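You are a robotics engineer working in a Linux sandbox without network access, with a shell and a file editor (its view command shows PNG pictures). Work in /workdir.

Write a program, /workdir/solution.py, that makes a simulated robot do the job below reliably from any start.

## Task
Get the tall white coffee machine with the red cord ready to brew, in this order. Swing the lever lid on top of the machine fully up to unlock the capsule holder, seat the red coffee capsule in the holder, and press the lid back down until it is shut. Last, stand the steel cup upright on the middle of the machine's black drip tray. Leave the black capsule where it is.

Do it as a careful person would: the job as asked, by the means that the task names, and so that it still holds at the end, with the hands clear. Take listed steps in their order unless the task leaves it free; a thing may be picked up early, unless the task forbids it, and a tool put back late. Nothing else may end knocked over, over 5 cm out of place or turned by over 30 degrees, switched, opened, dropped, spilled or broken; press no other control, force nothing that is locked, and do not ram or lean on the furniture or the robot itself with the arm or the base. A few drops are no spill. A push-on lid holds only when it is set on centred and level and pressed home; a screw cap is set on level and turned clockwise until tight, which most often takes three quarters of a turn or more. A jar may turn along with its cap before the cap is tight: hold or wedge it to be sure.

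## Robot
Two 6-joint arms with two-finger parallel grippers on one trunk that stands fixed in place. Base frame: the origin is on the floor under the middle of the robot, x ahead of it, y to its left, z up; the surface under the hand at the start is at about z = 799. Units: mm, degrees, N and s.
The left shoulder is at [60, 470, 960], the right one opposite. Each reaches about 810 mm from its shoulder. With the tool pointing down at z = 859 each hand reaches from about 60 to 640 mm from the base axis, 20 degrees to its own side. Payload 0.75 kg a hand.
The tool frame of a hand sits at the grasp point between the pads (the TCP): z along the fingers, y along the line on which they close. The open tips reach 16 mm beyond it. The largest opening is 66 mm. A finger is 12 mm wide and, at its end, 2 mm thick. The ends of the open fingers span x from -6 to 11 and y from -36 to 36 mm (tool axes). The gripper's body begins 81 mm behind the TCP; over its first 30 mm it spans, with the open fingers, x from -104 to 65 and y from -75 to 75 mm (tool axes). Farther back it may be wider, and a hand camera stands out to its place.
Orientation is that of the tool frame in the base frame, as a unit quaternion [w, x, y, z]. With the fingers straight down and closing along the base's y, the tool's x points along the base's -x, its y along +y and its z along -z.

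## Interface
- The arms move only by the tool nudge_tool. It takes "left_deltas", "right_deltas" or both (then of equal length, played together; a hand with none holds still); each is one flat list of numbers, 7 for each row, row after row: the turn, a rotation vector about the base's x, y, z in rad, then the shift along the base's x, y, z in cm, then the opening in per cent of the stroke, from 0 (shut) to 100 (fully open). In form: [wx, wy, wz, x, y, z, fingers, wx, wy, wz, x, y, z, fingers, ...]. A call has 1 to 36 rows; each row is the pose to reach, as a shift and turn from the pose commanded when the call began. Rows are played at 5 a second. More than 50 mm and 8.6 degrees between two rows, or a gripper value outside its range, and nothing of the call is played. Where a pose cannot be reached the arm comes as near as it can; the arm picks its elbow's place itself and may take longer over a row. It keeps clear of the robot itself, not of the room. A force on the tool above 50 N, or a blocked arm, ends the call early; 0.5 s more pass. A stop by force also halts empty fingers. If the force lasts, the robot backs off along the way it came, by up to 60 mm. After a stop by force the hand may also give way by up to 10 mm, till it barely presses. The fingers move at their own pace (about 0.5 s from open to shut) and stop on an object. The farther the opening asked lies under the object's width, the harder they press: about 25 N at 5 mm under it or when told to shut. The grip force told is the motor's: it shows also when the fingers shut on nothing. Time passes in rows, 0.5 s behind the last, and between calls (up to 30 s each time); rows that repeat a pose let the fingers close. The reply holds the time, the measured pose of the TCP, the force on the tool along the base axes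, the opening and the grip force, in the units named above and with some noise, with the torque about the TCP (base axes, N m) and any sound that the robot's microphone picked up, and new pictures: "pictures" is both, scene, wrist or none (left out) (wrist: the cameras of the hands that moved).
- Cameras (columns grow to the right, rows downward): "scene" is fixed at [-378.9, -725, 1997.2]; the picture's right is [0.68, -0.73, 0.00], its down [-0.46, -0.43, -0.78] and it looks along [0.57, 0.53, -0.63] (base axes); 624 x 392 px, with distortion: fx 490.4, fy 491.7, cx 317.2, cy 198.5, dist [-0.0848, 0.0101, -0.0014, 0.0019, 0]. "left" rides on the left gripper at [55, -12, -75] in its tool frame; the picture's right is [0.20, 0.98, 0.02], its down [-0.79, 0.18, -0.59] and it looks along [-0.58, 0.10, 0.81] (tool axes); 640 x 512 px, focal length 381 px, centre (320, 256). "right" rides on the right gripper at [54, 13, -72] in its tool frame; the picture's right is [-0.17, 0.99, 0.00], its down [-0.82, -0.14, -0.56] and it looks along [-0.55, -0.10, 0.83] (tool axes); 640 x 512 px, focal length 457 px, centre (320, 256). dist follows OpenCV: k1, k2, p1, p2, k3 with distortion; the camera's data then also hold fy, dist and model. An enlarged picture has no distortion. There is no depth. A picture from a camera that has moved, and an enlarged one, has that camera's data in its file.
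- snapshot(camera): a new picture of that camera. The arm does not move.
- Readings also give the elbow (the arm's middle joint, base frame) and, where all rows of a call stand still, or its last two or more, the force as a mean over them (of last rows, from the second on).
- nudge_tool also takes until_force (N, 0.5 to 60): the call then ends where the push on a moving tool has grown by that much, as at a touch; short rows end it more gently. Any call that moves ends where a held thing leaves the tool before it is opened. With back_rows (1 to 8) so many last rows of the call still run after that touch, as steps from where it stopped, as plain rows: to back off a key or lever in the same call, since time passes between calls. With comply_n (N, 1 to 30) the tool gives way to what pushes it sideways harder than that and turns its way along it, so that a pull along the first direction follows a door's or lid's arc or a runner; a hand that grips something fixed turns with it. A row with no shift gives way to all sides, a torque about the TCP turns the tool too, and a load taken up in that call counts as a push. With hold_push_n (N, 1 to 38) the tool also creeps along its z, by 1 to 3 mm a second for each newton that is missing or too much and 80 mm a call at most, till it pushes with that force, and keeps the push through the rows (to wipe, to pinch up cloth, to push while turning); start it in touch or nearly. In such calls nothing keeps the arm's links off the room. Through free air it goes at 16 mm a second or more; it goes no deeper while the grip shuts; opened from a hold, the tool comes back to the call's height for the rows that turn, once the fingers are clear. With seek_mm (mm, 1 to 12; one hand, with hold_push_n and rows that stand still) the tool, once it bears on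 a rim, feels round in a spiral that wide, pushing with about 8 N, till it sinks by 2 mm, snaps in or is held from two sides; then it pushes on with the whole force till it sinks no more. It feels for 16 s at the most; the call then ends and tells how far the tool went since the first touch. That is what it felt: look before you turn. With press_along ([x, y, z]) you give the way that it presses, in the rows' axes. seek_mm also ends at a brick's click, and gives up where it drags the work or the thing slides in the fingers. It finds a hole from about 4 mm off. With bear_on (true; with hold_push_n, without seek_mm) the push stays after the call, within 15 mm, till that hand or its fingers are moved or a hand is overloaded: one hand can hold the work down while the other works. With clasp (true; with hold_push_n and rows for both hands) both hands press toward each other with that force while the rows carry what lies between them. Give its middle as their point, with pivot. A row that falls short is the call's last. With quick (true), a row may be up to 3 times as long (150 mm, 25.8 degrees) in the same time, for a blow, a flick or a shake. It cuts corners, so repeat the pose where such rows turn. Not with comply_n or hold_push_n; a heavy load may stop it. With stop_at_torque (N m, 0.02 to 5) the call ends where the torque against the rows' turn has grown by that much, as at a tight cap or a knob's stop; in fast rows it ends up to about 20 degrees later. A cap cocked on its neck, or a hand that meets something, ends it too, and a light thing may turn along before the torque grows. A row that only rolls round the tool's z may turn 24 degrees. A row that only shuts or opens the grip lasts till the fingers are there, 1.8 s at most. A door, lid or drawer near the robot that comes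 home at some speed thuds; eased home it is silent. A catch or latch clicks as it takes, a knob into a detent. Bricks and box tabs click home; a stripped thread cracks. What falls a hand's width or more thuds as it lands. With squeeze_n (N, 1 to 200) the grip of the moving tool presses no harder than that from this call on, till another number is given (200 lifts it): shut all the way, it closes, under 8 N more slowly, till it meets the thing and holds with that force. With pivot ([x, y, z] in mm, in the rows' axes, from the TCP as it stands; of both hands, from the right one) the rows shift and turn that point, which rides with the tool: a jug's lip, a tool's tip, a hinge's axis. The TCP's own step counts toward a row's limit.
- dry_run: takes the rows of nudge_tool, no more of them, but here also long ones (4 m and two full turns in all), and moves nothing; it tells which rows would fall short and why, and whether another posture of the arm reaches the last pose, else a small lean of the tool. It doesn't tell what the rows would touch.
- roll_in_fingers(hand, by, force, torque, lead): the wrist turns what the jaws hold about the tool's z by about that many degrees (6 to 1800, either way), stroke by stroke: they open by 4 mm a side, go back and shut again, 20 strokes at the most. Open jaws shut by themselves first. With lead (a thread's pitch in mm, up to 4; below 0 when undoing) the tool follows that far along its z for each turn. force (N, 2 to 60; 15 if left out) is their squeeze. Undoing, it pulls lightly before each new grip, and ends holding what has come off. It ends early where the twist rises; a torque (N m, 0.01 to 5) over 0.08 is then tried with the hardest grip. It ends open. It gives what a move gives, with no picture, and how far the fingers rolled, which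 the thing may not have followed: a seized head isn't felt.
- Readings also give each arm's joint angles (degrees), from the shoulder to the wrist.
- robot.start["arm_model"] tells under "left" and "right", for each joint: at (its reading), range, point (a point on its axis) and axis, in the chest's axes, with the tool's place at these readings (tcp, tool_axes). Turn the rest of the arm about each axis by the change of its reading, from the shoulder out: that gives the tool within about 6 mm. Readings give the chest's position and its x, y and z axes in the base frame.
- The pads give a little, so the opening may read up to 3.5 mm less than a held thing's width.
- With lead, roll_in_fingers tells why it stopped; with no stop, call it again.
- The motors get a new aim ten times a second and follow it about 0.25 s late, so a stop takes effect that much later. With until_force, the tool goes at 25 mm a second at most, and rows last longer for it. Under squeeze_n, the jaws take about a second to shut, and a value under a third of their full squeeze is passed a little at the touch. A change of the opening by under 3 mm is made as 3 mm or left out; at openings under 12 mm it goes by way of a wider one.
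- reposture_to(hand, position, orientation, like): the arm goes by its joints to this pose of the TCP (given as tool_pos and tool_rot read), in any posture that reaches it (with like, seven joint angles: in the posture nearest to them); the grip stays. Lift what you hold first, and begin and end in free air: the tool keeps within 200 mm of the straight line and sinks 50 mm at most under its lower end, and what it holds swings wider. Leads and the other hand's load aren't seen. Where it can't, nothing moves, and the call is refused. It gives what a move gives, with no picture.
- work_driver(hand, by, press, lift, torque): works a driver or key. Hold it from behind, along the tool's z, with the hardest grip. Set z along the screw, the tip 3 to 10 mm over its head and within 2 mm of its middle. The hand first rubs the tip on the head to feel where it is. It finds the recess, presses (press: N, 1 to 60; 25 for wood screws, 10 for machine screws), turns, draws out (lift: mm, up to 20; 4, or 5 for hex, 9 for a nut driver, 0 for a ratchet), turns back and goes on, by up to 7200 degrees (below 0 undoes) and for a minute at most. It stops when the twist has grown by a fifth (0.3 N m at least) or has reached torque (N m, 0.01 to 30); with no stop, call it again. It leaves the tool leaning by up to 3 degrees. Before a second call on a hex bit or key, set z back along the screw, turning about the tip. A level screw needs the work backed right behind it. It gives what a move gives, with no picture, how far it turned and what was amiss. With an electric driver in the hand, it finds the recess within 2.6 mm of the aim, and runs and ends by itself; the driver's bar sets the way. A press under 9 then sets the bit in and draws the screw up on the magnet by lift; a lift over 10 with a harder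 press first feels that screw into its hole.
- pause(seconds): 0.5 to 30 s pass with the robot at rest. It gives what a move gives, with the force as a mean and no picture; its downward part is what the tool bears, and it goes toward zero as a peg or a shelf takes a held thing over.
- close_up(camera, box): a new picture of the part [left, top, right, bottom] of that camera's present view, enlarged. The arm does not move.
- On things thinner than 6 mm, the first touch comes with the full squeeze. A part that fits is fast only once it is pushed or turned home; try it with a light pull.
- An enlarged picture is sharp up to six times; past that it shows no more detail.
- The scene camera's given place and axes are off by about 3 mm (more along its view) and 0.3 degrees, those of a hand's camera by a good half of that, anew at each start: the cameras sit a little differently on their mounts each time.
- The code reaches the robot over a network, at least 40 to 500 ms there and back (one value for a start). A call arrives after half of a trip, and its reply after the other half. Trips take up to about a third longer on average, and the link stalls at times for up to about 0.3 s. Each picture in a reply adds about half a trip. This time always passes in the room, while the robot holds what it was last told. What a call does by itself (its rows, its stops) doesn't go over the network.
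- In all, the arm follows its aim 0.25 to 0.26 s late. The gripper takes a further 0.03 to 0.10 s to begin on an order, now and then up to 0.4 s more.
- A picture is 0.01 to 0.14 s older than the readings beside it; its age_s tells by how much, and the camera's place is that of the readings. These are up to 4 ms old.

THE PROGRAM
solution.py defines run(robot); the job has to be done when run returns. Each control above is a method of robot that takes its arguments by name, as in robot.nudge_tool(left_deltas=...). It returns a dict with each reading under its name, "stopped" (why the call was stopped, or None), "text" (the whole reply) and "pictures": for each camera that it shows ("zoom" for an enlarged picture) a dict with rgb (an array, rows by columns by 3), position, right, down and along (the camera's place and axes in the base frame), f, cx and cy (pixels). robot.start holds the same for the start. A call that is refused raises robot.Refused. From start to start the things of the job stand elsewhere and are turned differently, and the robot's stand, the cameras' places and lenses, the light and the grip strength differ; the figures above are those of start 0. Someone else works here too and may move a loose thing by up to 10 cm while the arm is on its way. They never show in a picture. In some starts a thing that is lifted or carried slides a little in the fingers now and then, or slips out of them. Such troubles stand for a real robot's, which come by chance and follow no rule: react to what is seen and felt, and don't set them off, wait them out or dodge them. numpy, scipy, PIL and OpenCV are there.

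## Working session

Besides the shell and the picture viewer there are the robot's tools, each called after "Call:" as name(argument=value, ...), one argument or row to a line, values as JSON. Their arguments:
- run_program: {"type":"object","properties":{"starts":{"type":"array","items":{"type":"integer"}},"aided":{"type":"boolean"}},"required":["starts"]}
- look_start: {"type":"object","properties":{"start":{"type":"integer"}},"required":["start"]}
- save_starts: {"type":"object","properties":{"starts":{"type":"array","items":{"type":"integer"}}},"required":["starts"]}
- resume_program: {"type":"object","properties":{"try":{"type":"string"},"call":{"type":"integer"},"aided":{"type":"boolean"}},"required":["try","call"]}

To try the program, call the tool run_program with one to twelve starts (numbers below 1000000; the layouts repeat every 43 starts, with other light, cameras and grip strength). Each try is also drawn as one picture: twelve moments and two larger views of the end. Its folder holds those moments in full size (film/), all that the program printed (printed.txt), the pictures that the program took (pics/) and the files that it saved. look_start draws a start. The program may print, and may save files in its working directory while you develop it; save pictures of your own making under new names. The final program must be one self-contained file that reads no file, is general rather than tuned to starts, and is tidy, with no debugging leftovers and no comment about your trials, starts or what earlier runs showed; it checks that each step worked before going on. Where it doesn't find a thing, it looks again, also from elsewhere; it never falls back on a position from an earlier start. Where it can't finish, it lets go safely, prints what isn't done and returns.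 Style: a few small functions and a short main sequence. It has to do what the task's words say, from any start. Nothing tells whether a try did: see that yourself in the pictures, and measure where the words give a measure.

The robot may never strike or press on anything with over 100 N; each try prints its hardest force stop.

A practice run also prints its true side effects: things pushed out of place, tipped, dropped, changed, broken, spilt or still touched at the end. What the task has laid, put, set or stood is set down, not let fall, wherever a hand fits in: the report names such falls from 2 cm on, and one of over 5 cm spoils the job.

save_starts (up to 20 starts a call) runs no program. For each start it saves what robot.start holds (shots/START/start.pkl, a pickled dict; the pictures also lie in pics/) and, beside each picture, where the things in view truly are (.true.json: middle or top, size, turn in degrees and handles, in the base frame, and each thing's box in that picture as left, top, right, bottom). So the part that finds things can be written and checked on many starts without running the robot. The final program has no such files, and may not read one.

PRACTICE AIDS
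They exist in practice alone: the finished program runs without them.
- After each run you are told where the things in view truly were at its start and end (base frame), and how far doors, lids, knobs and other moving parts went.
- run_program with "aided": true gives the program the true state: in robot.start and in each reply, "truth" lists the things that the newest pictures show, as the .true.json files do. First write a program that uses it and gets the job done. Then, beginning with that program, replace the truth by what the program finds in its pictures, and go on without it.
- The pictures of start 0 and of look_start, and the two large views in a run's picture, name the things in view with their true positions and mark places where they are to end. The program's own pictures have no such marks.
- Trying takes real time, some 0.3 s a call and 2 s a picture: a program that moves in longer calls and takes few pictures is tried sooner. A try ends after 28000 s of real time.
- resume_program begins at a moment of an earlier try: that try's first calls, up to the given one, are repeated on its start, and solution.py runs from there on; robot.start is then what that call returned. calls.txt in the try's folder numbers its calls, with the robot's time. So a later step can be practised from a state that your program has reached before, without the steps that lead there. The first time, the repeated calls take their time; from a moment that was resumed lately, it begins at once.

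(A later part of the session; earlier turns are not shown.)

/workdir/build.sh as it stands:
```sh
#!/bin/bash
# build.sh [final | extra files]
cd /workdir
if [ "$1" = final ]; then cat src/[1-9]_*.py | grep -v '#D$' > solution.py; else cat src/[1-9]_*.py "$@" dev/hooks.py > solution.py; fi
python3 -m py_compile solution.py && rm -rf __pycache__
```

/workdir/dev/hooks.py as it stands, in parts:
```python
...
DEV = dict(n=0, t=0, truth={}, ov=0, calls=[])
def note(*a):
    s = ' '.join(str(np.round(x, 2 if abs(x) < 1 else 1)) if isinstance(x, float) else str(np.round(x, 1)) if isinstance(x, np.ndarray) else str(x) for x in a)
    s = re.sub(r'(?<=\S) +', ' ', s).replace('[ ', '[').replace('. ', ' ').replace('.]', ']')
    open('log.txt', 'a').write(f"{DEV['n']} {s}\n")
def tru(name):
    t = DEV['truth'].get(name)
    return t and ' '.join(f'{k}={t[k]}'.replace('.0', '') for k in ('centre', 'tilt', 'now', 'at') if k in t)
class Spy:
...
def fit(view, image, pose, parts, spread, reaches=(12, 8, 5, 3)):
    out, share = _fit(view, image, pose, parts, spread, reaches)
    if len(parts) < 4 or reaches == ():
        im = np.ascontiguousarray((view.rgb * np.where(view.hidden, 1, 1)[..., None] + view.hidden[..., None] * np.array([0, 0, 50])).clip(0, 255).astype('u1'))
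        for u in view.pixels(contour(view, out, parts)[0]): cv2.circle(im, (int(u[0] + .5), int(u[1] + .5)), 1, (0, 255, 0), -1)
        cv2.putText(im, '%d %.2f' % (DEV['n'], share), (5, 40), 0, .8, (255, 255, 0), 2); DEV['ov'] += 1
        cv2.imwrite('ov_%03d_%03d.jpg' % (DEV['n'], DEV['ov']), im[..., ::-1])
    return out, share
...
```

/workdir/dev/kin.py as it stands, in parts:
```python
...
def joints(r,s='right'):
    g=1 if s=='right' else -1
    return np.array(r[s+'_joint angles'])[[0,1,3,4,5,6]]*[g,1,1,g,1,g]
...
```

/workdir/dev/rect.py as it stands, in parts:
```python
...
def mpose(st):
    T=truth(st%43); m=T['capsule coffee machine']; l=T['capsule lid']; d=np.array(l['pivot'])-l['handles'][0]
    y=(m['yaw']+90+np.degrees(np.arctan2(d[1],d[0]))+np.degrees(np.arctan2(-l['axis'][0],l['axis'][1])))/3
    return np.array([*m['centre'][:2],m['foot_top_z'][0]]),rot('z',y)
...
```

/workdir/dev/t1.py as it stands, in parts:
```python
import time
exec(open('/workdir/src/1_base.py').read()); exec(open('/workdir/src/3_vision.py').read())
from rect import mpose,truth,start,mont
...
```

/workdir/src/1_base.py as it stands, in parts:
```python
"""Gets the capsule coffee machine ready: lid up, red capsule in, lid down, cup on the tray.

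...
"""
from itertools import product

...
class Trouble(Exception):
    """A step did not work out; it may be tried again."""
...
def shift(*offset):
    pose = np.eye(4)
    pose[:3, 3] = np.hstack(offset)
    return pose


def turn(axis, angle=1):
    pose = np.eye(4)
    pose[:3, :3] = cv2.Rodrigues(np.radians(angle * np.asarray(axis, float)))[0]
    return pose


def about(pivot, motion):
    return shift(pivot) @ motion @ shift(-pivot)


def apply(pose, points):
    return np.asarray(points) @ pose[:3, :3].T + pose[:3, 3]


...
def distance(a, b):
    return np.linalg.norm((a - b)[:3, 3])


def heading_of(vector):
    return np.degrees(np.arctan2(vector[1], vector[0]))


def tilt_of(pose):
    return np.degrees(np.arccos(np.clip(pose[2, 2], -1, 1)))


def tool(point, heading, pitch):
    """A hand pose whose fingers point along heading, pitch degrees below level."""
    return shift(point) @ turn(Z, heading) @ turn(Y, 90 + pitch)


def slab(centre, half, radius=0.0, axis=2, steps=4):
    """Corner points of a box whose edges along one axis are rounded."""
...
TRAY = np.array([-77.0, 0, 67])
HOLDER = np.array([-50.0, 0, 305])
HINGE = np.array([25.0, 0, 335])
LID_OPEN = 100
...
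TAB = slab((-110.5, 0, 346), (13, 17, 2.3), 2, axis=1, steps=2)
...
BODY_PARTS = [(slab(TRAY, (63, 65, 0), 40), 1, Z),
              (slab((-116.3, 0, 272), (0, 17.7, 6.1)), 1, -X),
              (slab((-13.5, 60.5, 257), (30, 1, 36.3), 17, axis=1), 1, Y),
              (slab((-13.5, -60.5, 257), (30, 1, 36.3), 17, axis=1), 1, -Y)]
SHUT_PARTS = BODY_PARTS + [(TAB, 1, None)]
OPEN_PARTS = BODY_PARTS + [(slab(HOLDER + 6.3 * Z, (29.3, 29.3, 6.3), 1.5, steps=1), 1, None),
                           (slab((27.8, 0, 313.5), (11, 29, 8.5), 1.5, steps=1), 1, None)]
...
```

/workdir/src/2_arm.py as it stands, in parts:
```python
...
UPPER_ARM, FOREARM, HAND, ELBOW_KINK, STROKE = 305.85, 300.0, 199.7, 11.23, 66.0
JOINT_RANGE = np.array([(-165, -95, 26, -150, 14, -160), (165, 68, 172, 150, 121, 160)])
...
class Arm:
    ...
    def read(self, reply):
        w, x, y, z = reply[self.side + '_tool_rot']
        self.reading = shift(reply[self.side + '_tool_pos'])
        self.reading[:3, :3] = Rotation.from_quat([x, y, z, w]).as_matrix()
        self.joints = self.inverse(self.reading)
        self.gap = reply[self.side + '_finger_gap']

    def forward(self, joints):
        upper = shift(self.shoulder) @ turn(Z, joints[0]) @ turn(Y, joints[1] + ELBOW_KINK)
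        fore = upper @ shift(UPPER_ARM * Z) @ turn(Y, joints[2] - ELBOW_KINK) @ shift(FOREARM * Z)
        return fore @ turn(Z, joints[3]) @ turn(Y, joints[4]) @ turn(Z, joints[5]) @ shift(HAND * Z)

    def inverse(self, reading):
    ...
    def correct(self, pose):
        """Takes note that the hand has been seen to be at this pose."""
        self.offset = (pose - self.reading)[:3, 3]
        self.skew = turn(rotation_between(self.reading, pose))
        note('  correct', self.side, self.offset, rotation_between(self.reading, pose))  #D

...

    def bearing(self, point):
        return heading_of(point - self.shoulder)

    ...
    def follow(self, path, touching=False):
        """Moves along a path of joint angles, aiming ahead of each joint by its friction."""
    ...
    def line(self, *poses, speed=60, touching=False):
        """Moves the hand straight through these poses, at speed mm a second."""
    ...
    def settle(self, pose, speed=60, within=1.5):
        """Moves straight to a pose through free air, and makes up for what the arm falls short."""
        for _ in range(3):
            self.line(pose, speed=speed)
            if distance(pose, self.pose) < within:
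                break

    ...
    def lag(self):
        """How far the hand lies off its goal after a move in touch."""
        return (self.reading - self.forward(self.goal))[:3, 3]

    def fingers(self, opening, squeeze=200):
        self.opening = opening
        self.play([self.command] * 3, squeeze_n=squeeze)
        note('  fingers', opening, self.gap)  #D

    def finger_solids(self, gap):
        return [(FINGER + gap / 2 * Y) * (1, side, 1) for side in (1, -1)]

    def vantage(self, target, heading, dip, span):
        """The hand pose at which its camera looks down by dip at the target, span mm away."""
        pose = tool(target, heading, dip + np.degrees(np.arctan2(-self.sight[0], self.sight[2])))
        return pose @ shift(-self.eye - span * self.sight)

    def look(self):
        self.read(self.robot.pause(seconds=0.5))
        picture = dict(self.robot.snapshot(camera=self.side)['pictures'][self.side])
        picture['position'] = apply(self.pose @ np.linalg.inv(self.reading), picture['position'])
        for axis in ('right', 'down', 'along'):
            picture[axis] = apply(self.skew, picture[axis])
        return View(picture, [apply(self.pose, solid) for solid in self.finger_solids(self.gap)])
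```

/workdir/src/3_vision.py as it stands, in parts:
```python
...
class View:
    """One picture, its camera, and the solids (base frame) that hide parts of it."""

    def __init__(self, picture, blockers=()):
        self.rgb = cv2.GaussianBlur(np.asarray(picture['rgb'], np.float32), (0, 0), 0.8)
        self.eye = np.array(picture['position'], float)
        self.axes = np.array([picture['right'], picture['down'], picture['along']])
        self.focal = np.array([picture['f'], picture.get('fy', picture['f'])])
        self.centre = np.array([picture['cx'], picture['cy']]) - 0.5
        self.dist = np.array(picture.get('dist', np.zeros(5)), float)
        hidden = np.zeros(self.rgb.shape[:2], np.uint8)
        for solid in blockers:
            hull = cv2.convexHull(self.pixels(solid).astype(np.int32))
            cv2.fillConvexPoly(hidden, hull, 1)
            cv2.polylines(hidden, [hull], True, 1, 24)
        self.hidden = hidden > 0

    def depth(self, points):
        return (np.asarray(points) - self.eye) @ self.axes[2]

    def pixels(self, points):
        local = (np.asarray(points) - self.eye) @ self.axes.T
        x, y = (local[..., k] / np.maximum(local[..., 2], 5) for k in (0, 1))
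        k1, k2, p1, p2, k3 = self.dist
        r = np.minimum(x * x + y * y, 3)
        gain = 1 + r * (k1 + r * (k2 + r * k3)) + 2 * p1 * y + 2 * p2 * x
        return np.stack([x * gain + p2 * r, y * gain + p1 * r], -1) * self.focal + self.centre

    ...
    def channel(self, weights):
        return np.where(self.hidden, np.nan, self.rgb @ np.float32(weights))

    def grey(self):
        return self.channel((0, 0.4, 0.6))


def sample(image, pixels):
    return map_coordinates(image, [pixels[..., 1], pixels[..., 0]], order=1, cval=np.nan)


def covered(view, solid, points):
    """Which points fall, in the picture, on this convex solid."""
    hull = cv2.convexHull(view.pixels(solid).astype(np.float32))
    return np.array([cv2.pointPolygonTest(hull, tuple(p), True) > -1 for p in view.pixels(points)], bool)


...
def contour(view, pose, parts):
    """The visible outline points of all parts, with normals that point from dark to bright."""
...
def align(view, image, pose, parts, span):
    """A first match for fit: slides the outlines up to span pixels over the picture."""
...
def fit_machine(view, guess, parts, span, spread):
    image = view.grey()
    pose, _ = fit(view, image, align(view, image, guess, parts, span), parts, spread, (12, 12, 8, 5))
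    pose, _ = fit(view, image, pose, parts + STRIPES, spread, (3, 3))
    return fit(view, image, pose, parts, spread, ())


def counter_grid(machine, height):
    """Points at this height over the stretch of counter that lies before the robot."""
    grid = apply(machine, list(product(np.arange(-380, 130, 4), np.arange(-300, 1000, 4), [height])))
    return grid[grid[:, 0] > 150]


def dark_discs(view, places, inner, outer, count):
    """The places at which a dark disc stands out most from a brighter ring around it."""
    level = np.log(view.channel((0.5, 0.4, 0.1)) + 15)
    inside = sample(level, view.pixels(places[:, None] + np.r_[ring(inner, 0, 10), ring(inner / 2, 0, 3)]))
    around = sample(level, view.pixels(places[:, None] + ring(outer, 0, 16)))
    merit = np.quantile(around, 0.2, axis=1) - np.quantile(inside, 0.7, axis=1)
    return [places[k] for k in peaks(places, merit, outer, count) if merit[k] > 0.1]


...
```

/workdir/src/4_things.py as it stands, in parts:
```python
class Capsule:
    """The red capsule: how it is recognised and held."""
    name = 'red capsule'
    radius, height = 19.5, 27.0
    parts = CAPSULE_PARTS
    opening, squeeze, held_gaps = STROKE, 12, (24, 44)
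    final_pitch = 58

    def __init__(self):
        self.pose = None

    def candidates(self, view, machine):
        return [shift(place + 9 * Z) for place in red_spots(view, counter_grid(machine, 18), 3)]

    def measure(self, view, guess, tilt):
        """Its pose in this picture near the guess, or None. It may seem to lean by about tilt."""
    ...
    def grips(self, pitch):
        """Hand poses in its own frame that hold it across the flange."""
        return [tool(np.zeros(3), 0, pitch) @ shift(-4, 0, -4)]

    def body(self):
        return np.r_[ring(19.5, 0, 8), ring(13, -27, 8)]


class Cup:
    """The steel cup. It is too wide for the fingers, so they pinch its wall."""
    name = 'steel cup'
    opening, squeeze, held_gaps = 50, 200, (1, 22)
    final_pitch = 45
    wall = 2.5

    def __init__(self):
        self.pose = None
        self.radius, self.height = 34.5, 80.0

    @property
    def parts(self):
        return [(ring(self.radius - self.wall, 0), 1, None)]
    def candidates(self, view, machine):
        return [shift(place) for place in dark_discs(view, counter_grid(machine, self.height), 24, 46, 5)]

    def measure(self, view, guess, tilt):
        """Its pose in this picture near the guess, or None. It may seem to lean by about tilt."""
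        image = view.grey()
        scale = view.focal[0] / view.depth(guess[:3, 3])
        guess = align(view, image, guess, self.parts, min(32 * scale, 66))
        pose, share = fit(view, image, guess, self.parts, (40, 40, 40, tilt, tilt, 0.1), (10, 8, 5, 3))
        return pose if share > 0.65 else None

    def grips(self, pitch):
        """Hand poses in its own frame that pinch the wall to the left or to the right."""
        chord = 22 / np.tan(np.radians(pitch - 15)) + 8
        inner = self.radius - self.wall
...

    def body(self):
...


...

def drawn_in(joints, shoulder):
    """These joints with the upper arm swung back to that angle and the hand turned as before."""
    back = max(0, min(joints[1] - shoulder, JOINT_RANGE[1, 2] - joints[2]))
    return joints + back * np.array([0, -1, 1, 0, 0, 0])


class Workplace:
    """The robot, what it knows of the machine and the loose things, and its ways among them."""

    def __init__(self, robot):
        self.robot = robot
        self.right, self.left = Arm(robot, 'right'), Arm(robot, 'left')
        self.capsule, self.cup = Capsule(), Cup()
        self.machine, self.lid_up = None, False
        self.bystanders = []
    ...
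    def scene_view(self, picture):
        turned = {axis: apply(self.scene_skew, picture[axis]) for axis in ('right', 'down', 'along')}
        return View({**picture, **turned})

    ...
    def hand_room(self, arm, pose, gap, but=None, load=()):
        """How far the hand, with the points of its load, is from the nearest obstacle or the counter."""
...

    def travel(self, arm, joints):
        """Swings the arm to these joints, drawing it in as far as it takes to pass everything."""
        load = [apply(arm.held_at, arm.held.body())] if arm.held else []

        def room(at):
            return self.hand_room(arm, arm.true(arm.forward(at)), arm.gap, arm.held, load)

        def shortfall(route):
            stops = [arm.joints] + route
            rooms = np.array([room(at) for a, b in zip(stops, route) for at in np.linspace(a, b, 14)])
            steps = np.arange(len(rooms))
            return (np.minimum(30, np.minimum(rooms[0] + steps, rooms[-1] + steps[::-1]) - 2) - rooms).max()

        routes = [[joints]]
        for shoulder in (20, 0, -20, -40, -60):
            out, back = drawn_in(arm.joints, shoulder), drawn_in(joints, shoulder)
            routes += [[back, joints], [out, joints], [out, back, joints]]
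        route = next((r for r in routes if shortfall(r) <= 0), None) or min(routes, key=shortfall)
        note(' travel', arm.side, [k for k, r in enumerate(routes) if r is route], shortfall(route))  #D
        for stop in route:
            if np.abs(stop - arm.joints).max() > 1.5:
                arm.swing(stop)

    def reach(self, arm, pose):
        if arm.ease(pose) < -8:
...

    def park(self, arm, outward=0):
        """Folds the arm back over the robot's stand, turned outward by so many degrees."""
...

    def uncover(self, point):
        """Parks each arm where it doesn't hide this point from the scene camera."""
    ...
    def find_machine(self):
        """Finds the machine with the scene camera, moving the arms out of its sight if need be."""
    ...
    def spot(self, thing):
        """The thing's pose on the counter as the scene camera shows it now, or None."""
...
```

View /workdir/dev/m1.png

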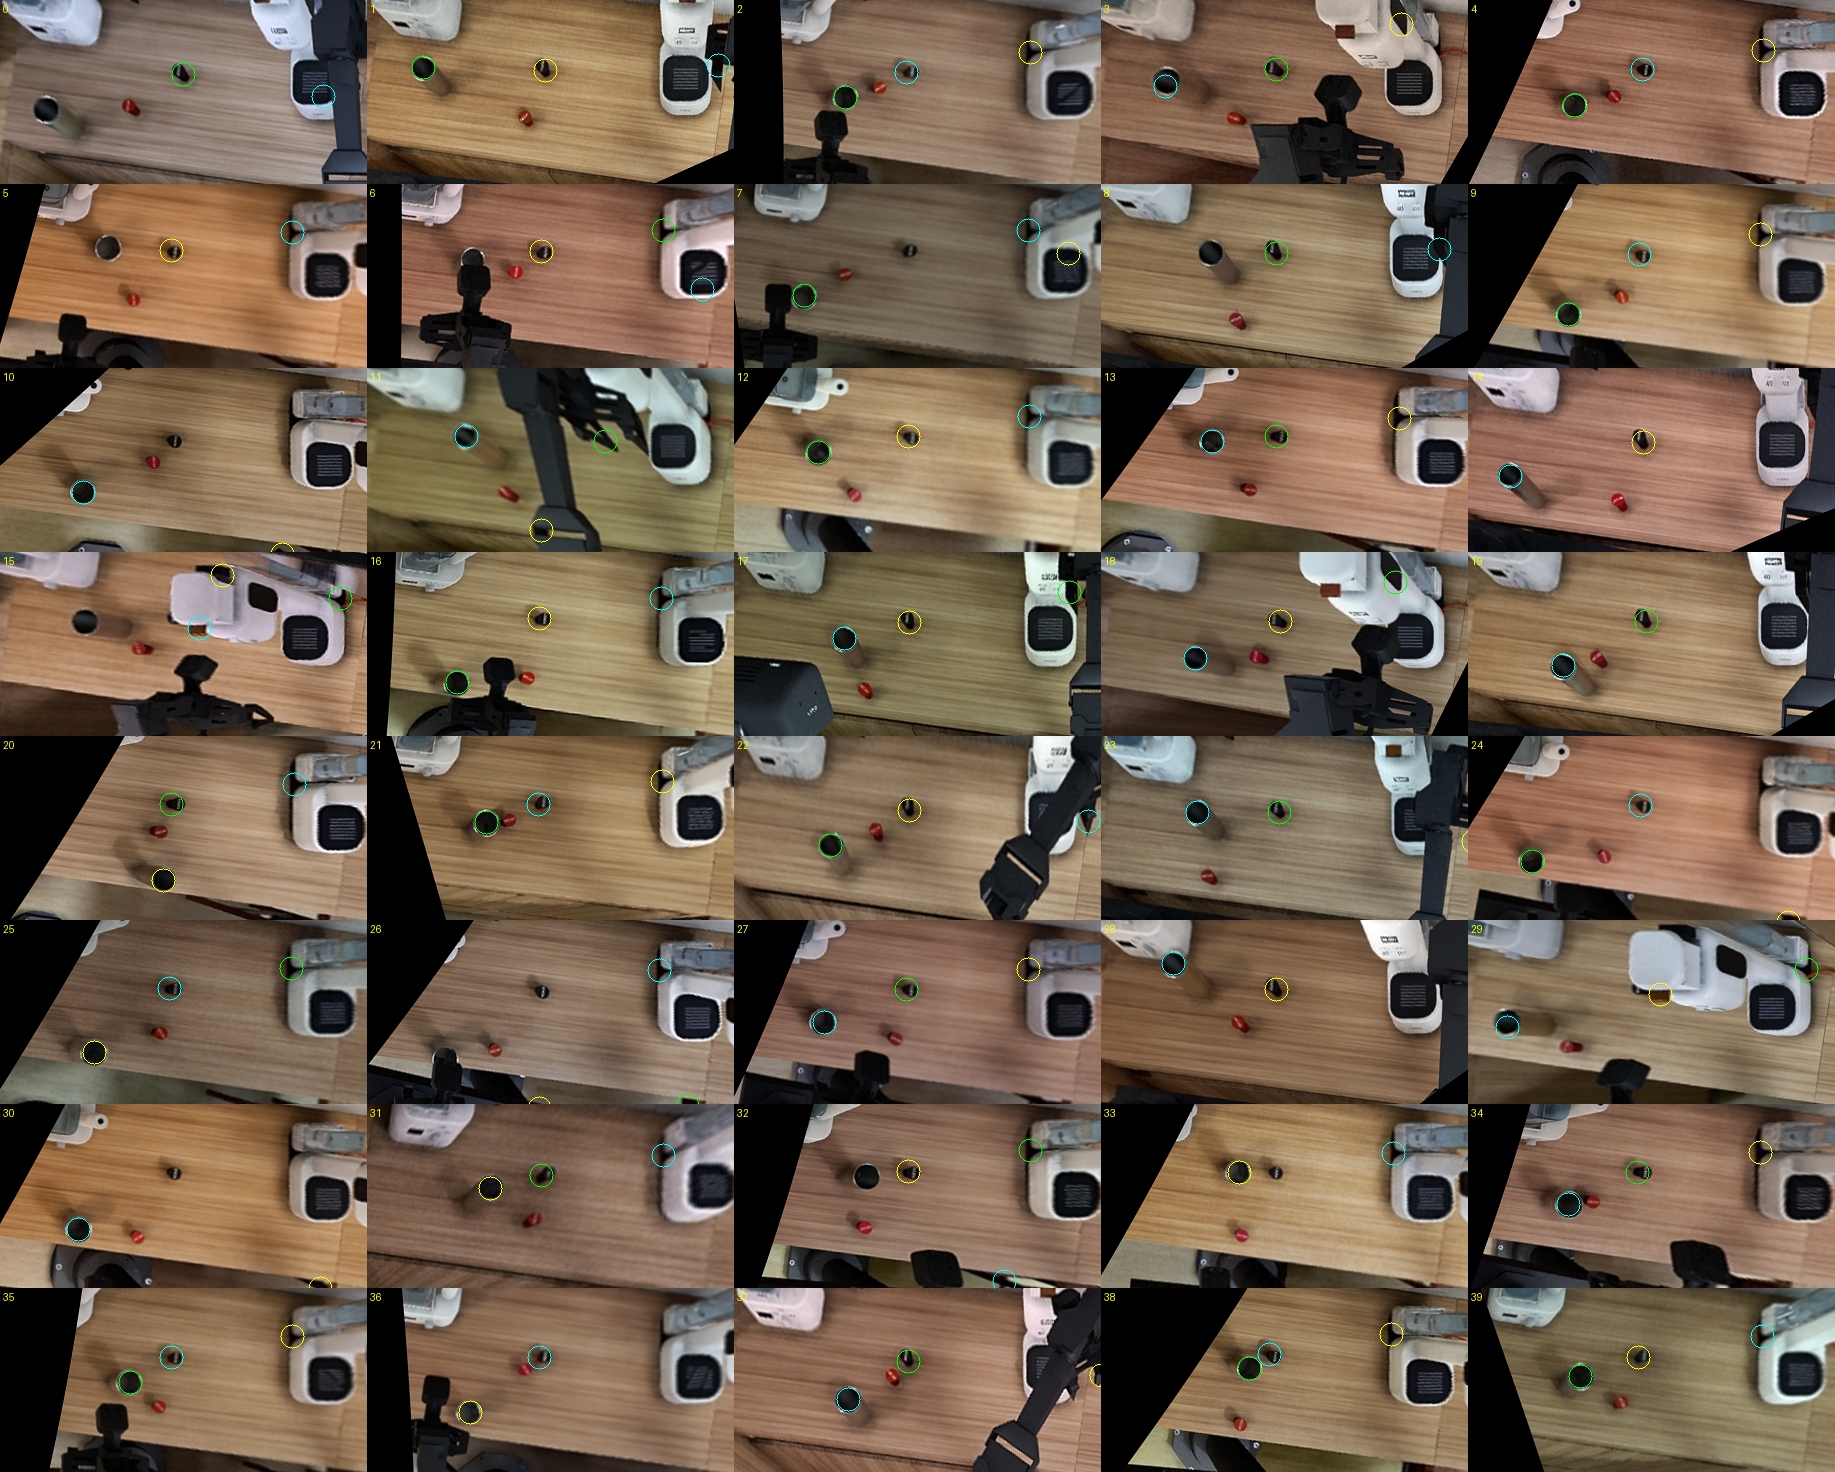

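```bash
cd /workdir && python3 - <<'EOF'
import re
def sub(f,a,b,n=1):
    s=open(f).read(); assert s.count(a)>=1,(f,a); open(f,'w').write(s.replace(a,b,n))
sub('src/2_arm.py','''    def fingers(self, opening''','''    def relax(self):
        """Stays where it is and stops pressing on what it touches."""
        self.goal, self.drag = self.joints, np.zeros(6)
        self.follow([self.joints])

    def lower(self, pose, doubt):
        """Lowers the hand till its load is borne, within doubt of this pose. Gives its height over the pose."""
        self.line(shift(doubt * Z) @ pose, speed=40)
        free = min(self.pose[2, 3] - pose[2, 3] - doubt, 1)
        for height in np.arange(doubt - 3, -doubt - 6, -3):
            self.line(shift(height * Z) @ pose, touching=True)
            if self.lag()[2] > free + 3.5:
                break
        self.relax()
        return self.pose[2, 3] - pose[2, 3]

    def fingers(self, opening''')
sub('src/2_arm.py','''    def look(self):
''','''    def carrying(self, place, heading):
        """The hand pose with this heading at which the held thing is upright at that place."""
        grip = np.linalg.inv(self.held_at)
        return shift(place) @ turn(Z, heading + 90 - heading_of(grip[:, 1])) @ grip

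    def look(self):
''')
sub('src/2_arm.py','''        picture = dict(self.robot.snapshot(camera=self.side)['pictures'][self.side])
        picture['position'] = apply(self.pose @ np.linalg.inv(self.reading), picture['position'])
        for axis in ('right', 'down', 'along'):
            picture[axis] = apply(self.skew, picture[axis])
        return View(picture, [apply(self.pose, solid) for solid in self.finger_solids(self.gap)])''',
'''        view = View(self.robot.snapshot(camera=self.side)['pictures'][self.side])
        fingers = [apply(self.pose, solid) for solid in self.finger_solids(self.gap)]
        return view.moved(self.pose @ np.linalg.inv(self.reading)).behind(*fingers)''')
sub('src/3_vision.py','''    """One picture, its camera, and the solids (base frame) that hide parts of it."""

    def __init__(self, picture, blockers=()):''','''    """One picture, its camera, and the parts of it that are known to be hidden."""

    def __init__(self, picture):''')
sub('src/3_vision.py','''        hidden = np.zeros(self.rgb.shape[:2], np.uint8)
        for solid in blockers:
''','''        self.hidden = np.zeros(self.rgb.shape[:2], bool)

    def moved(self, motion):
        """The same picture, with the camera's place corrected by this motion."""
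        view = copy(self)
        view.eye, view.axes = apply(motion, self.eye), self.axes @ motion[:3, :3].T
        return view

    def behind(self, *solids):
        """The same picture, without what these convex solids cover."""
        view, hidden = copy(self), self.hidden.astype(np.uint8)
        for solid in solids:
''')
sub('src/3_vision.py','''        self.hidden = hidden > 0
''','''        view.hidden = hidden > 0
        return view
''')
sub('src/3_vision.py','''def dark_discs(view, places, inner, outer, count):''','''def dark_discs(view, places, inner, outer, count, contrast):''')
sub('src/3_vision.py','''    level = np.log(view.channel((0.5, 0.4, 0.1)) + 15)''','''    level = np.log(view.channel((0.8, 0.2, 0)) + 15)''')
sub('src/3_vision.py','''if merit[k] > 0.1]''','''if merit[k] > contrast]''')
sub('src/1_base.py','from itertools','from copy import copy\nfrom itertools')
sub('src/1_base.py','SHUT_PARTS = BODY_PARTS + [(TAB, 1, None)]','TAB_PARTS = [(TAB, 1, None)]\nSHUT_PARTS = BODY_PARTS + TAB_PARTS')
sub('src/4_things.py','24, 46, 5)]','24, 46, 5, 0.1)]')
sub('src/4_things.py','''        turned = {axis: apply(self.scene_skew, picture[axis]) for axis in ('right', 'down', 'along')}
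        return View({**picture, **turned})''','''        return View(picture).moved(about(self.scene.eye, self.scene_skew))''')
sub('src/4_things.py','''        pose, share = fit(view, image, guess, self.parts, (40, 40, 40, tilt, tilt, 0.1), (10, 8, 5, 3))''',
'''        spread = 3 * (view.depth(guess[:3, 3]) / 8,) + (tilt, tilt, 0.1)
        pose, share = fit(view, image, guess, self.parts, spread, (10, 8, 5, 3))''')
sub('src/4_things.py','''        for shoulder in (20, 0, -20, -40, -60):
            out, back = drawn_in(arm.joints, shoulder), drawn_in(joints, shoulder)
            routes''','''        for shoulder, rise in ((90, 50), (20, 0), (90, 110), (0, 0), (-20, 0), (-20, 110), (-40, 0), (-60, 0)):
            out, back = arm.drawn_in(arm.joints, shoulder, rise), arm.drawn_in(joints, shoulder, rise)
            routes''')
s=open('src/4_things.py').read(); i=s.index('def drawn_in'); j=s.index('class Workplace'); open('src/4_things.py','w').write(s[:i]+s[j:])
sub('src/2_arm.py','''    def bearing(self''','''    def drawn_in(self, joints, shoulder, rise):
        """These joints with the upper arm swung back to that angle and the hand raised."""
        back = max(0, min(joints[1] - shoulder, JOINT_RANGE[1, 2] - joints[2]))
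        drawn = self.forward(joints + back * np.array([0, -1, 1, 0, 0, 0]))
        return self.inverse(shift(rise * Z) @ drawn).clip(*JOINT_RANGE)

    def bearing(self''')
open('src/4_things.py','a').write('''
    def note_bystanders(self, view):
        """Takes note of small dark things on the counter, such as the black capsule."""
        known = [apply(self.machine, slab((0, 0, 180), (145, 75, 180)))]
        known += [apply(t.pose, t.body()) for t in (self.capsule, self.cup) if t.pose is not None]
        for place in dark_discs(view, counter_grid(self.machine, 16), 11, 36, 8, 0.4):
            if not any(covered(view, solid, [place])[0] for solid in known):
                self.bystanders = [b for b in self.bystanders if np.linalg.norm(b - place) > 45] + [place]
        note('bystanders', *[apply(np.linalg.inv(self.machine), b)[:2] for b in self.bystanders])  #D
''')
EOF
cat > src/5_job.py <<'EOF'


# ---------------------------------------------------------------- the machine and its lid

def sight_machine(work, view, parts, doubt=(15, 3)):
    """Corrects the right arm's readings by the machine in its picture, and gives the corrected view."""
    seen, share = fit_machine(view, work.machine, parts, 75, np.repeat(doubt, 3))
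    note('  sight', share)  #D
    if share < 0.5:
        raise Trouble('the machine does not show where it was expected')
    motion = work.machine @ np.linalg.inv(seen)
    work.right.correct(motion @ work.right.pose)
    return view.moved(motion)


def view_front(work):
    work.reach(work.right, work.machine @ work.right.vantage((-105, 0, 215), 0, 45, 300))
    return sight_machine(work, work.right.look(), BODY_PARTS)


def survey(work):
    """Finds the machine and the loose things, as the right arm's readings place them."""
    arm = work.right
    work.park(work.left)
    work.find_machine()
    seen = {thing: work.spot(thing) for thing in (work.capsule, work.cup) if thing.pose is None}
    view_front(work)
    sight = apply(work.machine, TRAY) - work.scene.eye
    work.scene_skew = turn(np.degrees(np.cross(sight, -arm.offset) / (sight @ sight))) @ work.scene_skew
    work.machine = shift(-arm.offset) @ work.machine
    for thing, pose in seen.items():
        thing.pose = pose if pose is None else shift(-arm.offset) @ pose
    arm.offset = np.zeros(3)
    note('machine', work.machine[:3, 3], heading_of(work.machine[:, 0]), tru('capsule coffee machine'))  #D


def lid_pose(work, angle):
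    return work.machine @ about(HINGE, turn(Y, angle))


def lid_angle(work, view):
    """The lid's angle, told by where its dark tab shows; None if it is not in the picture."""
    level = np.log(view.grey() + 25)

    def contrast(angle):
        points, normals = contour(view, lid_pose(work, angle), TAB_PARTS)
        steps = sample(level, view.pixels(points) + 3 * normals) - sample(level, view.pixels(points) - 3 * normals)
        return np.nan_to_num(steps).clip(-1, 0.7).sum() / (len(points) + 8)

    angle = max(np.arange(-4, LID_OPEN + 6, 0.5), key=contrast)
    note('lid angle', angle, contrast(angle), tru('capsule lid'))  #D
    return angle if contrast(angle) > 0.2 else None


def view_top(work):
    """A picture that shows the lid's tab at any angle, and the holder if the lid is up."""
    work.reach(work.right, work.machine @ work.right.vantage((-20, 0, 372), 0, 10, 220))
    return work.right.look()


def tab_grip(work, angle):
    """The hand pose that pinches the tab's sides. The hand levels out as the lid rises."""
    pinch = apply(lid_pose(work, angle), (-116, 0, 346))
    return tool(pinch, heading_of(work.machine[:, 0]), 52 - 0.42 * angle) @ shift(-4, 0, -7)


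def swing_lid(work, start, end, squeeze):
    """Takes the lid by its tab at the angle start, swings it to end and lets go."""
    arm, grip, lid = work.right, tab_grip(work, start), lid_pose(work, start)
    work.reach(arm, grip @ shift(-75 * Z))
    arm.line(grip @ shift(-40 * Z))
    view = arm.look()
    guess = align(view, view.grey(), lid, TAB_PARTS, 60)
    seen, share = fit(view, view.grey(), shift(apply(guess, TAB).mean(0) - apply(lid, TAB).mean(0)) @ lid,
                      TAB_PARTS, (6, 6, 6, 0.5, 0.5, 0.5))
    if share < 0.5:
        raise Trouble("the lid's tab does not show where it was expected")
    arm.correct(shift(apply(lid, TAB).mean(0) - apply(seen, TAB).mean(0)) @ arm.pose)
    arm.settle(grip, speed=40, within=2.5)
    arm.fingers(0, squeeze)
    if not 26 < arm.gap < 39:
        raise Trouble("the fingers missed the lid's tab")
    work.lid_up = True
    arm.line(*[tab_grip(work, angle) for angle in np.linspace(start, end, 30)], touching=True)
    arm.relax()
    arm.fingers(STROKE)
    arm.line(shift(8 * Z) @ arm.pose @ shift(-50 * Z))


def open_lid(work, effort):
    angle = lid_angle(work, view_top(work) if work.lid_up else view_front(work))
    if angle is None:
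        work.lid_up = True
        raise Trouble("the lid's tab was not found")
    swing_lid(work, np.clip(angle, 0, LID_OPEN), LID_OPEN + 2 + 2 * effort, 14 + 8 * effort)
    angle = lid_angle(work, sight_machine(work, view_top(work), OPEN_PARTS))
    if angle is None or angle < LID_OPEN - 5:
        raise Trouble('the lid is not fully up')


def shut_lid(work, effort):
    arm, angle = work.right, lid_angle(work, view_top(work))
    if angle is None:
        raise Trouble("the lid's tab was not found")
    if angle > 12:
        swing_lid(work, min(angle, LID_OPEN), 2, 14 + 8 * effort)
    work.lid_up = False
    view_front(work)
    press = work.machine @ tool((-110, 0, 348), 0, 60) @ shift(-9, 0, -16)
    arm.opening = 0
    work.reach(arm, shift(45 * Z) @ press)
    arm.line(shift(-min(10 + 6 * effort, 25) * Z) @ press, speed=30, touching=True)
    arm.line(shift(30 * Z) @ press)
    arm.opening = STROKE
    angle = lid_angle(work, view_front(work))
    if angle is None or angle > 2:
        raise Trouble('the lid is not shut')


# ---------------------------------------------------------------- fetching things

FAR_HOVER, NEAR_HOVER = shift(30, 0, -130), shift(6, 0, -50)


def best_grip(work, thing, place, arm, pitches):
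    """The grip on a thing at this place that is easiest to reach, after its merit (over 0 will do)."""
    options = []
    for pitch, veer in product(pitches, (0, 15, -15, 30, -30, 45, -45, 60, -60, 80, -80)):
        for grip in thing.grips(pitch):
            grip = turn(Z, arm.bearing(place) + veer) @ grip
            poses = [shift(place) @ grip @ hover for hover in (np.eye(4), shift(-25 * Z), NEAR_HOVER, FAR_HOVER)]
            ease = min(arm.ease(pose) for pose in poses + [shift(25 * Z) @ poses[0]])
            room = min(work.hand_room(arm, pose, thing.opening, thing) for pose in poses) if ease > -9 else 0
            options.append((min(ease + 2, room - 4, 12) - abs(veer) / 25 - abs(pitch - pitches[0]) / 25, grip))
    return max(options, key=lambda option: option[0])


def inspect(work, arm, thing):
    """Measures a thing on the counter with the hand's camera. Gives how far off it was thought to be."""
    view = arm.look()
    seen = thing.measure(view, thing.pose, 4)
    note('inspect', thing.name, thing.pose[:3, 3], seen is not None and (seen[:3, 3].round(1), round(tilt_of(seen), 1)), tru(thing.name))  #D
    if seen is None or tilt_of(seen) > 12 or abs(seen[2, 3] - work.machine[2, 3] - thing.height) > 30:
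        thing.pose = None
        raise Trouble(f'the {thing.name} does not stand where it was expected')
    levelling = about(arm.pose[:3, 3], turn(np.degrees(np.cross(seen[:3, 2], Z))))
    arm.correct(levelling @ arm.pose)
    before, thing.pose = thing.pose, shift((levelling @ seen)[:3, 3])
    work.note_bystanders(view.moved(levelling))
    return distance(before, thing.pose)


def check_hold(arm):
    """Makes sure that the held thing is still in the fingers and notes how it sits. Gives the picture."""
    thing, view = arm.held, arm.look()
    seen = thing.measure(view, arm.pose @ arm.held_at, 6)
    if not thing.held_gaps[0] < arm.gap < thing.held_gaps[1]:
        arm.held, thing.pose = None, None
        raise Trouble(f'the {thing.name} is not in the fingers')
    note('hold', arm.gap, arm.held_at[:3, 3], seen is not None and ((np.linalg.inv(arm.pose) @ seen)[:3, 3].round(1), np.degrees(np.cross(arm.held_at[:3, 2], (np.linalg.inv(arm.pose) @ seen)[:3, 2])).round(1)), tru(thing.name))  #D
    if seen is not None and distance(seen, arm.pose @ arm.held_at) < 20:
        arm.held_at = np.linalg.inv(arm.pose) @ seen
    return view.behind(apply(arm.pose @ arm.held_at, thing.body()))


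def pick_up(work, arm, thing, pitches):
    arm.opening = thing.opening
    for _ in range(4):
        merit, grip = best_grip(work, thing, thing.pose[:3, 3], arm, pitches)
        note('PICK', arm.side, thing.name, merit, heading_of(grip[:, 2]) - arm.bearing(thing.pose[:3, 3]), tilt_of(grip) - 90)  #D
        work.reach(arm, thing.pose @ grip @ FAR_HOVER)
        if inspect(work, arm, thing) < 25:
            arm.settle(thing.pose @ grip @ NEAR_HOVER, speed=90, within=4)
            if inspect(work, arm, thing) < 12:
                break
    else:
        raise Trouble(f'the {thing.name} does not keep its place')
    arm.line(thing.pose @ grip @ shift(-30 * Z))
    arm.settle(thing.pose @ grip, speed=40, within=2)
    arm.fingers(0, thing.squeeze)
    arm.held, arm.held_at = thing, np.linalg.inv(arm.pose) @ thing.pose
    arm.line(shift(18 * Z) @ arm.pose, speed=40)
    check_hold(arm)


def let_go(arm):
    """Opens the fingers round a thing that stands, and draws them clear of it."""
    thing, arm.held = arm.held, None
    thing.pose = shift((arm.pose @ arm.held_at)[:3, 3])
    arm.fingers(thing.opening)
    arm.line(shift(12 * Z) @ arm.pose @ shift(-12 * Z), shift(15 * Z) @ arm.pose @ shift(-55 * Z), speed=50)


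def put_down(work, arm, place, heading):
    """Stands the held thing on the counter, with its top at about this place."""
    work.reach(arm, arm.carrying(place + 30 * Z, heading))
    check_hold(arm)
    height = arm.lower(arm.carrying(place, heading), 9)
    note('PUT', height)  #D
    let_go(arm)


def handover_spot(work, arm):
    """A bare spot to which this hand can bring its load for the right hand, and its heading there."""
    thing, options = arm.held, []
    veer = heading_of(arm.pose[:, 1]) - 90 - arm.bearing(arm.pose[:3, 3])
    for along, across in product(range(-190, 0, 30), range(190, 640, 30)):
        place = np.append(apply(work.machine, (along, across, 0))[:2], thing.pose[2, 3])
        free = work.room(apply(shift(place), thing.body()), thing)
        spans = [np.linalg.norm(place - a.shoulder) for a in (arm, work.right)]
        options.append((min(free, 90) - max(abs(span - 560) for span in spans) / 3, place))
    judged = []
    for appeal, place in sorted(options, key=lambda option: -option[0])[:12]:
        poses = {heading: arm.carrying(place + 5 * Z, heading)
                 for heading in arm.bearing(place) + np.array([veer, 0, 30, -30])}
        merits = {heading: min(arm.ease(pose), work.hand_room(arm, pose, thing.opening, thing) - 4, 10)
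                  for heading, pose in poses.items()}
        heading = max(merits, key=merits.get)
        merit = min(merits[heading], best_grip(work, thing, place, work.right, thing.pitches[-1:])[0])
        judged.append((merit + appeal / 15, place, heading))
    note('handover', *max(judged, key=lambda option: option[0]))  #D
    return max(judged, key=lambda option: option[0])[1:]


def find(work, thing):
    """Looks for a thing with the scene camera, moving the arms out of the way if it doesn't show."""
    for across in (None, 550, 300, 750, 50):
        if across is not None:
            work.uncover(apply(work.machine, (-130, across, 30)))
        thing.pose = work.spot(thing)
        if thing.pose is not None:
            return work.note_bystanders(work.scene)
    raise Trouble(f'the {thing.name} was not found')


def fetch(work, thing):
    """Gets a thing into the right hand. Where that hand can't grip it well, it is first brought nearer."""
    if thing.pose is None:
        find(work, thing)
    place = thing.pose[:3, 3]
    direct = best_grip(work, thing, place, work.right, thing.pitches[-1:])[0]
    if direct < 4:
        merits = {arm: best_grip(work, thing, place, arm, thing.pitches)[0] for arm in (work.right, work.left)}
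        arm = max(merits, key=merits.get)
        note('FETCH', direct, *merits.values())  #D
        if merits[arm] > direct + 1:
            if arm is work.left:
                work.park(work.right)
            pick_up(work, arm, thing, thing.pitches)
            put_down(work, arm, *handover_spot(work, arm))
            work.park(work.left)
    pick_up(work, work.right, thing, thing.pitches[-1:])


# ---------------------------------------------------------------- the capsule and the cup

def seat_capsule(work, effort):
    arm, capsule = work.right, work.capsule
    seat, heading = HOLDER + capsule.height * Z, heading_of(work.machine[:, 0])
    fetch(work, capsule)
    work.reach(arm, arm.carrying(apply(work.machine, seat + (-70, 0, 50)), heading))
    sight_machine(work, check_hold(arm), OPEN_PARTS)
    arm.settle(arm.carrying(apply(work.machine, seat + 21 * Z), heading))
    sight_machine(work, check_hold(arm), OPEN_PARTS, doubt=(4, 0.7))
    height = arm.lower(arm.carrying(apply(work.machine, seat), heading), 15)
    note('SEAT', height)  #D
    let_go(arm)
    view = arm.look()
    seen = capsule.measure(view, capsule.pose, 6)
    if seen is not None:
        seen = np.linalg.inv(arm.pose) @ seen
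        sight_machine(work, view.behind(apply(arm.pose @ seen, capsule.body())), OPEN_PARTS, doubt=(4, 0.7))
        seen = np.linalg.inv(work.machine @ shift(seat)) @ arm.pose @ seen
        note('seated', seen[:3, 3], tilt_of(seen), tru(capsule.name), tru('capsule holder'))  #D
    if seen is None or distance(seen, np.eye(4)) > 9 or tilt_of(seen) > 12:
        raise Trouble('the capsule does not sit in the holder')


def tray_heading(work):
    """The heading from which the right hand works at the tray: askew to the arm, to keep the wrist bent."""
    bearing = work.right.bearing(apply(work.machine, TRAY))
    return bearing + np.copysign(24, heading_of(work.machine[:, 0]) - bearing)


def cup_on_tray(work):
    """Measures where the cup stands at the tray."""
    arm, cup = work.right, work.cup
    arm.opening = STROKE
    work.reach(arm, work.machine @ arm.vantage((-95, 0, 165), 0, 36, 250))
    view = sight_machine(work, arm.look(), BODY_PARTS)
    seen = cup.measure(view, cup.pose, 2)
    if seen is None or tilt_of(seen) > 8:
        cup.pose = None
        raise Trouble('the cup does not stand on the tray')
    cup.pose = shift(seen[:3, 3])
    note('cup on tray', apply(np.linalg.inv(work.machine), seen[:3, 3]) - TRAY, tilt_of(seen), tru(cup.name), tru('coffee machine drip tray'))  #D
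    return np.append(seen[:2, 3], apply(work.machine, TRAY)[2])


def stand_cup(work, effort):
    """The machine's head leaves the hand no room over the tray's middle, so the cup is slid the last bit."""
    arm, cup = work.right, work.cup
    middle, heading = apply(work.machine, TRAY), tray_heading(work)
    ahead, left = turn(Z, heading)[:3, :2].T
    work.reach(arm, tool(middle - 135 * ahead + 70 * Z, heading, 38))
    sight_machine(work, arm.look(), BODY_PARTS)
    taught = arm.offset, arm.skew
    fetch(work, cup)
    cup.height = np.clip(cup.pose[2, 3] - work.machine[2, 3], 72, 90)
    arm.offset, arm.skew = taught
    foot = middle - 30 * ahead

    def placing():
        level = arm.carrying(foot + cup.height * Z, heading)
        return about(foot - cup.radius * ahead, turn(left, np.clip(125 - tilt_of(level), -12, 0))) @ level

    work.reach(arm, shift(25 * Z - 60 * ahead) @ placing())
    check_hold(arm)
    arm.line(shift(18 * Z) @ placing())
    height = arm.lower(placing(), 15)
    note('STAND', height)  #D
    let_go(arm)
    for _ in range(3):
        foot = cup_on_tray(work)
        if np.linalg.norm(foot - middle) < 7:
            return
        arm.offset, arm.skew = taught
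        arm.opening = 36
        push = tool(20 * Z - np.sqrt((cup.radius - 1) ** 2 - 18 ** 2) * ahead, heading, 30) @ shift(-16 * Z)
        work.reach(arm, shift(foot - 35 * ahead + 10 * Z) @ push)
        arm.line(shift(foot - 8 * ahead) @ push)
        arm.line(shift(foot) @ push, shift(middle) @ push, speed=20)
        arm.line(shift(middle - 50 * ahead + 10 * Z) @ push)
        cup.pose = shift(middle + cup.height * Z)
    raise Trouble('the cup is not on the middle of the tray')
EOF
cat > dev/e6.py <<'EOF'


def run(robot):
    w = Workplace(robot)
    try:
        survey(w); open_lid(w, 0); note('OPENED'); shut_lid(w, 0); note('SHUT')
    except Trouble as e:
        note('TROUBLE', e)
EOF
python3 - <<'EOF'
s=open('/workdir/dev/hooks.py').read()
s=s.replace("    t = DEV['truth'].get(name)\n","    t = DEV['truth'].get(name.replace('red ', 'coffee '))\n").replace("('centre', 'tilt', 'now', 'at')","('centre', 'top', 'tilt', 'now', 'at')")
open('/workdir/dev/hooks.py','w').write(s)
s=open('/workdir/src/4_things.py').read()
s=s.replace("    final_pitch = 58\n","    pitches = (72, 45, 58)  # the hand's pitch, best first; the last fits into the machine\n").replace("    final_pitch = 45\n","    pitches = (65, 55, 36, 45)\n")
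open('/workdir/src/4_things.py','w').write(s)
EOF
./build.sh dev/e6.py
```

```text
(no output)
```

Call:
run_program(
  starts=[3,17,10],
  aided=true,
)

```text
start 3: the program ran to its end; ended at 28 s after 21 calls; force stops 0; side effects: the hand isn't clear of coffee lid; picture: runs/011_start3/film.png
truly, at the start (base frame, mm): capsule lid middle [627.0, -384.0, 1143.0], turned to -0.0 degrees (shut 0.0, open 100.0); coffee capsule middle [497.0, 152.0, 813.0], turned 71.0 degrees; capsule holder top [623.0, -385.0, 1104.0], turned -88.0 degrees; steel cup middle [576.0, 285.0, 839.0], turned -118.0 degrees; coffee machine drip tray top [596.0, -386.0, 866.0], turned -88.0 degrees; long coffee key middle [556.0, -405.0, 1042.0], slid to -0.0 (shut 0.0, open 2.0); espresso key middle [555.0, -369.0, 1042.0], slid to -0.0 (shut 0.0, open 2.0); capsule coffee machine middle [673.0, -383.0, 961.0], turned -88.0 degrees
truly, at the end (base frame, mm): capsule lid middle [627.0, -383.0, 1143.0], turned to -0.0 degrees (shut 0.0, open 100.0); coffee capsule middle [497.0, 152.0, 813.0], turned 71.0 degrees; steel cup middle [576.0, 285.0, 839.0], turned -118.0 degrees; coffee machine drip tray top [596.0, -385.0, 866.0], turned -88.0 degrees; espresso key middle [555.0, -368.0, 1042.0], slid to -0.0 (shut 0.0, open 2.0); long coffee key middle [556.0, -404.0, 1042.0], slid to -0.0 (shut 0.0, open 2.0); capsule coffee machine middle [673.0, -383.0, 961.0], turned -88.0 degrees; coffee machine tank middle [773.0, -379.0, 939.0], turned -88.0 degrees; long spoon middle [476.0, 736.0, 801.0], turned 174.0 degrees
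truly, parts that move: capsule lid turns from 0 (shut) to 100 (open) degrees: -0 at the start, -0 to -0 on the way, -0 at the end; long coffee key slides from 0 (shut) to 2 (open) mm: -0 at the start, -0 to -0 on the way, -0 at the end; espresso key slides from 0 (shut) to 2 (open) mm: -0 at the start, -0 to -0 on the way, -0 at the end

start 17: the program ran to its end; ended at 39 s after 29 calls; force stops 0; side effects: none; picture: runs/011_start17/film.png
truly, at the start (base frame, mm): capsule lid middle [514.0, -369.0, 1149.0], turned to -0.0 degrees (shut 0.0, open 100.0); coffee capsule middle [329.0, 181.0, 819.0], turned -132.0 degrees; steel cup middle [436.0, 218.0, 844.0], turned -123.0 degrees; coffee machine drip tray top [483.0, -370.0, 872.0], turned -89.0 degrees; long coffee key middle [443.0, -389.0, 1048.0], slid to -0.0 (shut 0.0, open 2.0); espresso key middle [442.0, -353.0, 1048.0], slid to -0.0 (shut 0.0, open 2.0); capsule coffee machine middle [560.0, -368.0, 967.0], turned -89.0 degrees; long spoon middle [378.0, 753.0, 807.0], turned 173.0 degrees; coffee machine tank middle [660.0, -366.0, 945.0], turned -89.0 degrees
truly, at the end (base frame, mm): capsule lid middle [604.0, -367.0, 1208.0], turned to 98.4 degrees (shut 0.0, open 100.0); coffee capsule middle [329.0, 181.0, 819.0], turned -132.0 degrees; capsule holder top [510.0, -370.0, 1110.0], turned -89.0 degrees; steel cup middle [436.0, 218.0, 844.0], turned -123.0 degrees; coffee machine drip tray top [483.0, -370.0, 872.0], turned -89.0 degrees; capsule coffee machine middle [560.0, -368.0, 967.0], turned -89.0 degrees; long spoon middle [378.0, 753.0, 807.0], turned 173.0 degrees; toaster browning dial middle [504.0, 737.0, 843.0], turned to 100.0 degrees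 (shut 0.0, open 250.0)
truly, parts that move: capsule lid turns from 0 (shut) to 100 (open) degrees: -0 at the start, -0 to 98.4 on the way, 98.4 at the end; long coffee key slides from 0 (shut) to 2 (open) mm: -0 at the start, -0 to -0 on the way, -0 at the end; espresso key slides from 0 (shut) to 2 (open) mm: -0 at the start, -0 to -0 on the way, -0 at the end; toaster browning dial turns from 0 (shut) to 250 (open) degrees: 100 at the start, 100 to 100 on the way, 100 at the end

start 10: the program ran to its end; ended at 28 s after 23 calls; force stops 0; side effects: the hand isn't clear of coffee lid; picture: runs/011_start10/film.png
truly, at the start (base frame, mm): capsule lid middle [381.0, -844.0, 1151.0], turned to -0.0 degrees (shut 0.0, open 100.0); coffee capsule middle [647.0, -431.0, 820.0], turned 148.0 degrees; capsule holder top [377.0, -842.0, 1112.0], turned -126.0 degrees; steel cup middle [719.0, -208.0, 848.0], turned -154.0 degrees; coffee machine drip tray top [355.0, -826.0, 874.0], turned -126.0 degrees; long coffee key middle [311.0, -817.0, 1050.0], slid to -0.0 (shut 0.0, open 2.0); espresso key middle [332.0, -788.0, 1050.0], slid to -0.0 (shut 0.0, open 2.0); capsule coffee machine middle [418.0, -871.0, 969.0], turned -126.0 degrees
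truly, at the end (base frame, mm): capsule lid middle [380.0, -845.0, 1151.0], turned to -0.0 degrees (shut 0.0, open 100.0); coffee capsule middle [647.0, -431.0, 820.0], turned 148.0 degrees; steel cup middle [719.0, -208.0, 848.0], turned -154.0 degrees; coffee machine drip tray top [353.0, -827.0, 874.0], turned -125.0 degrees; capsule coffee machine middle [417.0, -872.0, 969.0], turned -125.0 degrees; coffee machine tank middle [499.0, -929.0, 947.0], turned -125.0 degrees
truly, parts that move: capsule lid turns from 0 (shut) to 100 (open) degrees: -0 at the start, -0 to -0 on the way, -0 at the end; long coffee key slides from 0 (shut) to 2 (open) mm: -0 at the start, -0 to -0 on the way, -0 at the end; espresso key slides from 0 (shut) to 2 (open) mm: -0 at the start, -0 to -0 on the way, -0 at the end
```

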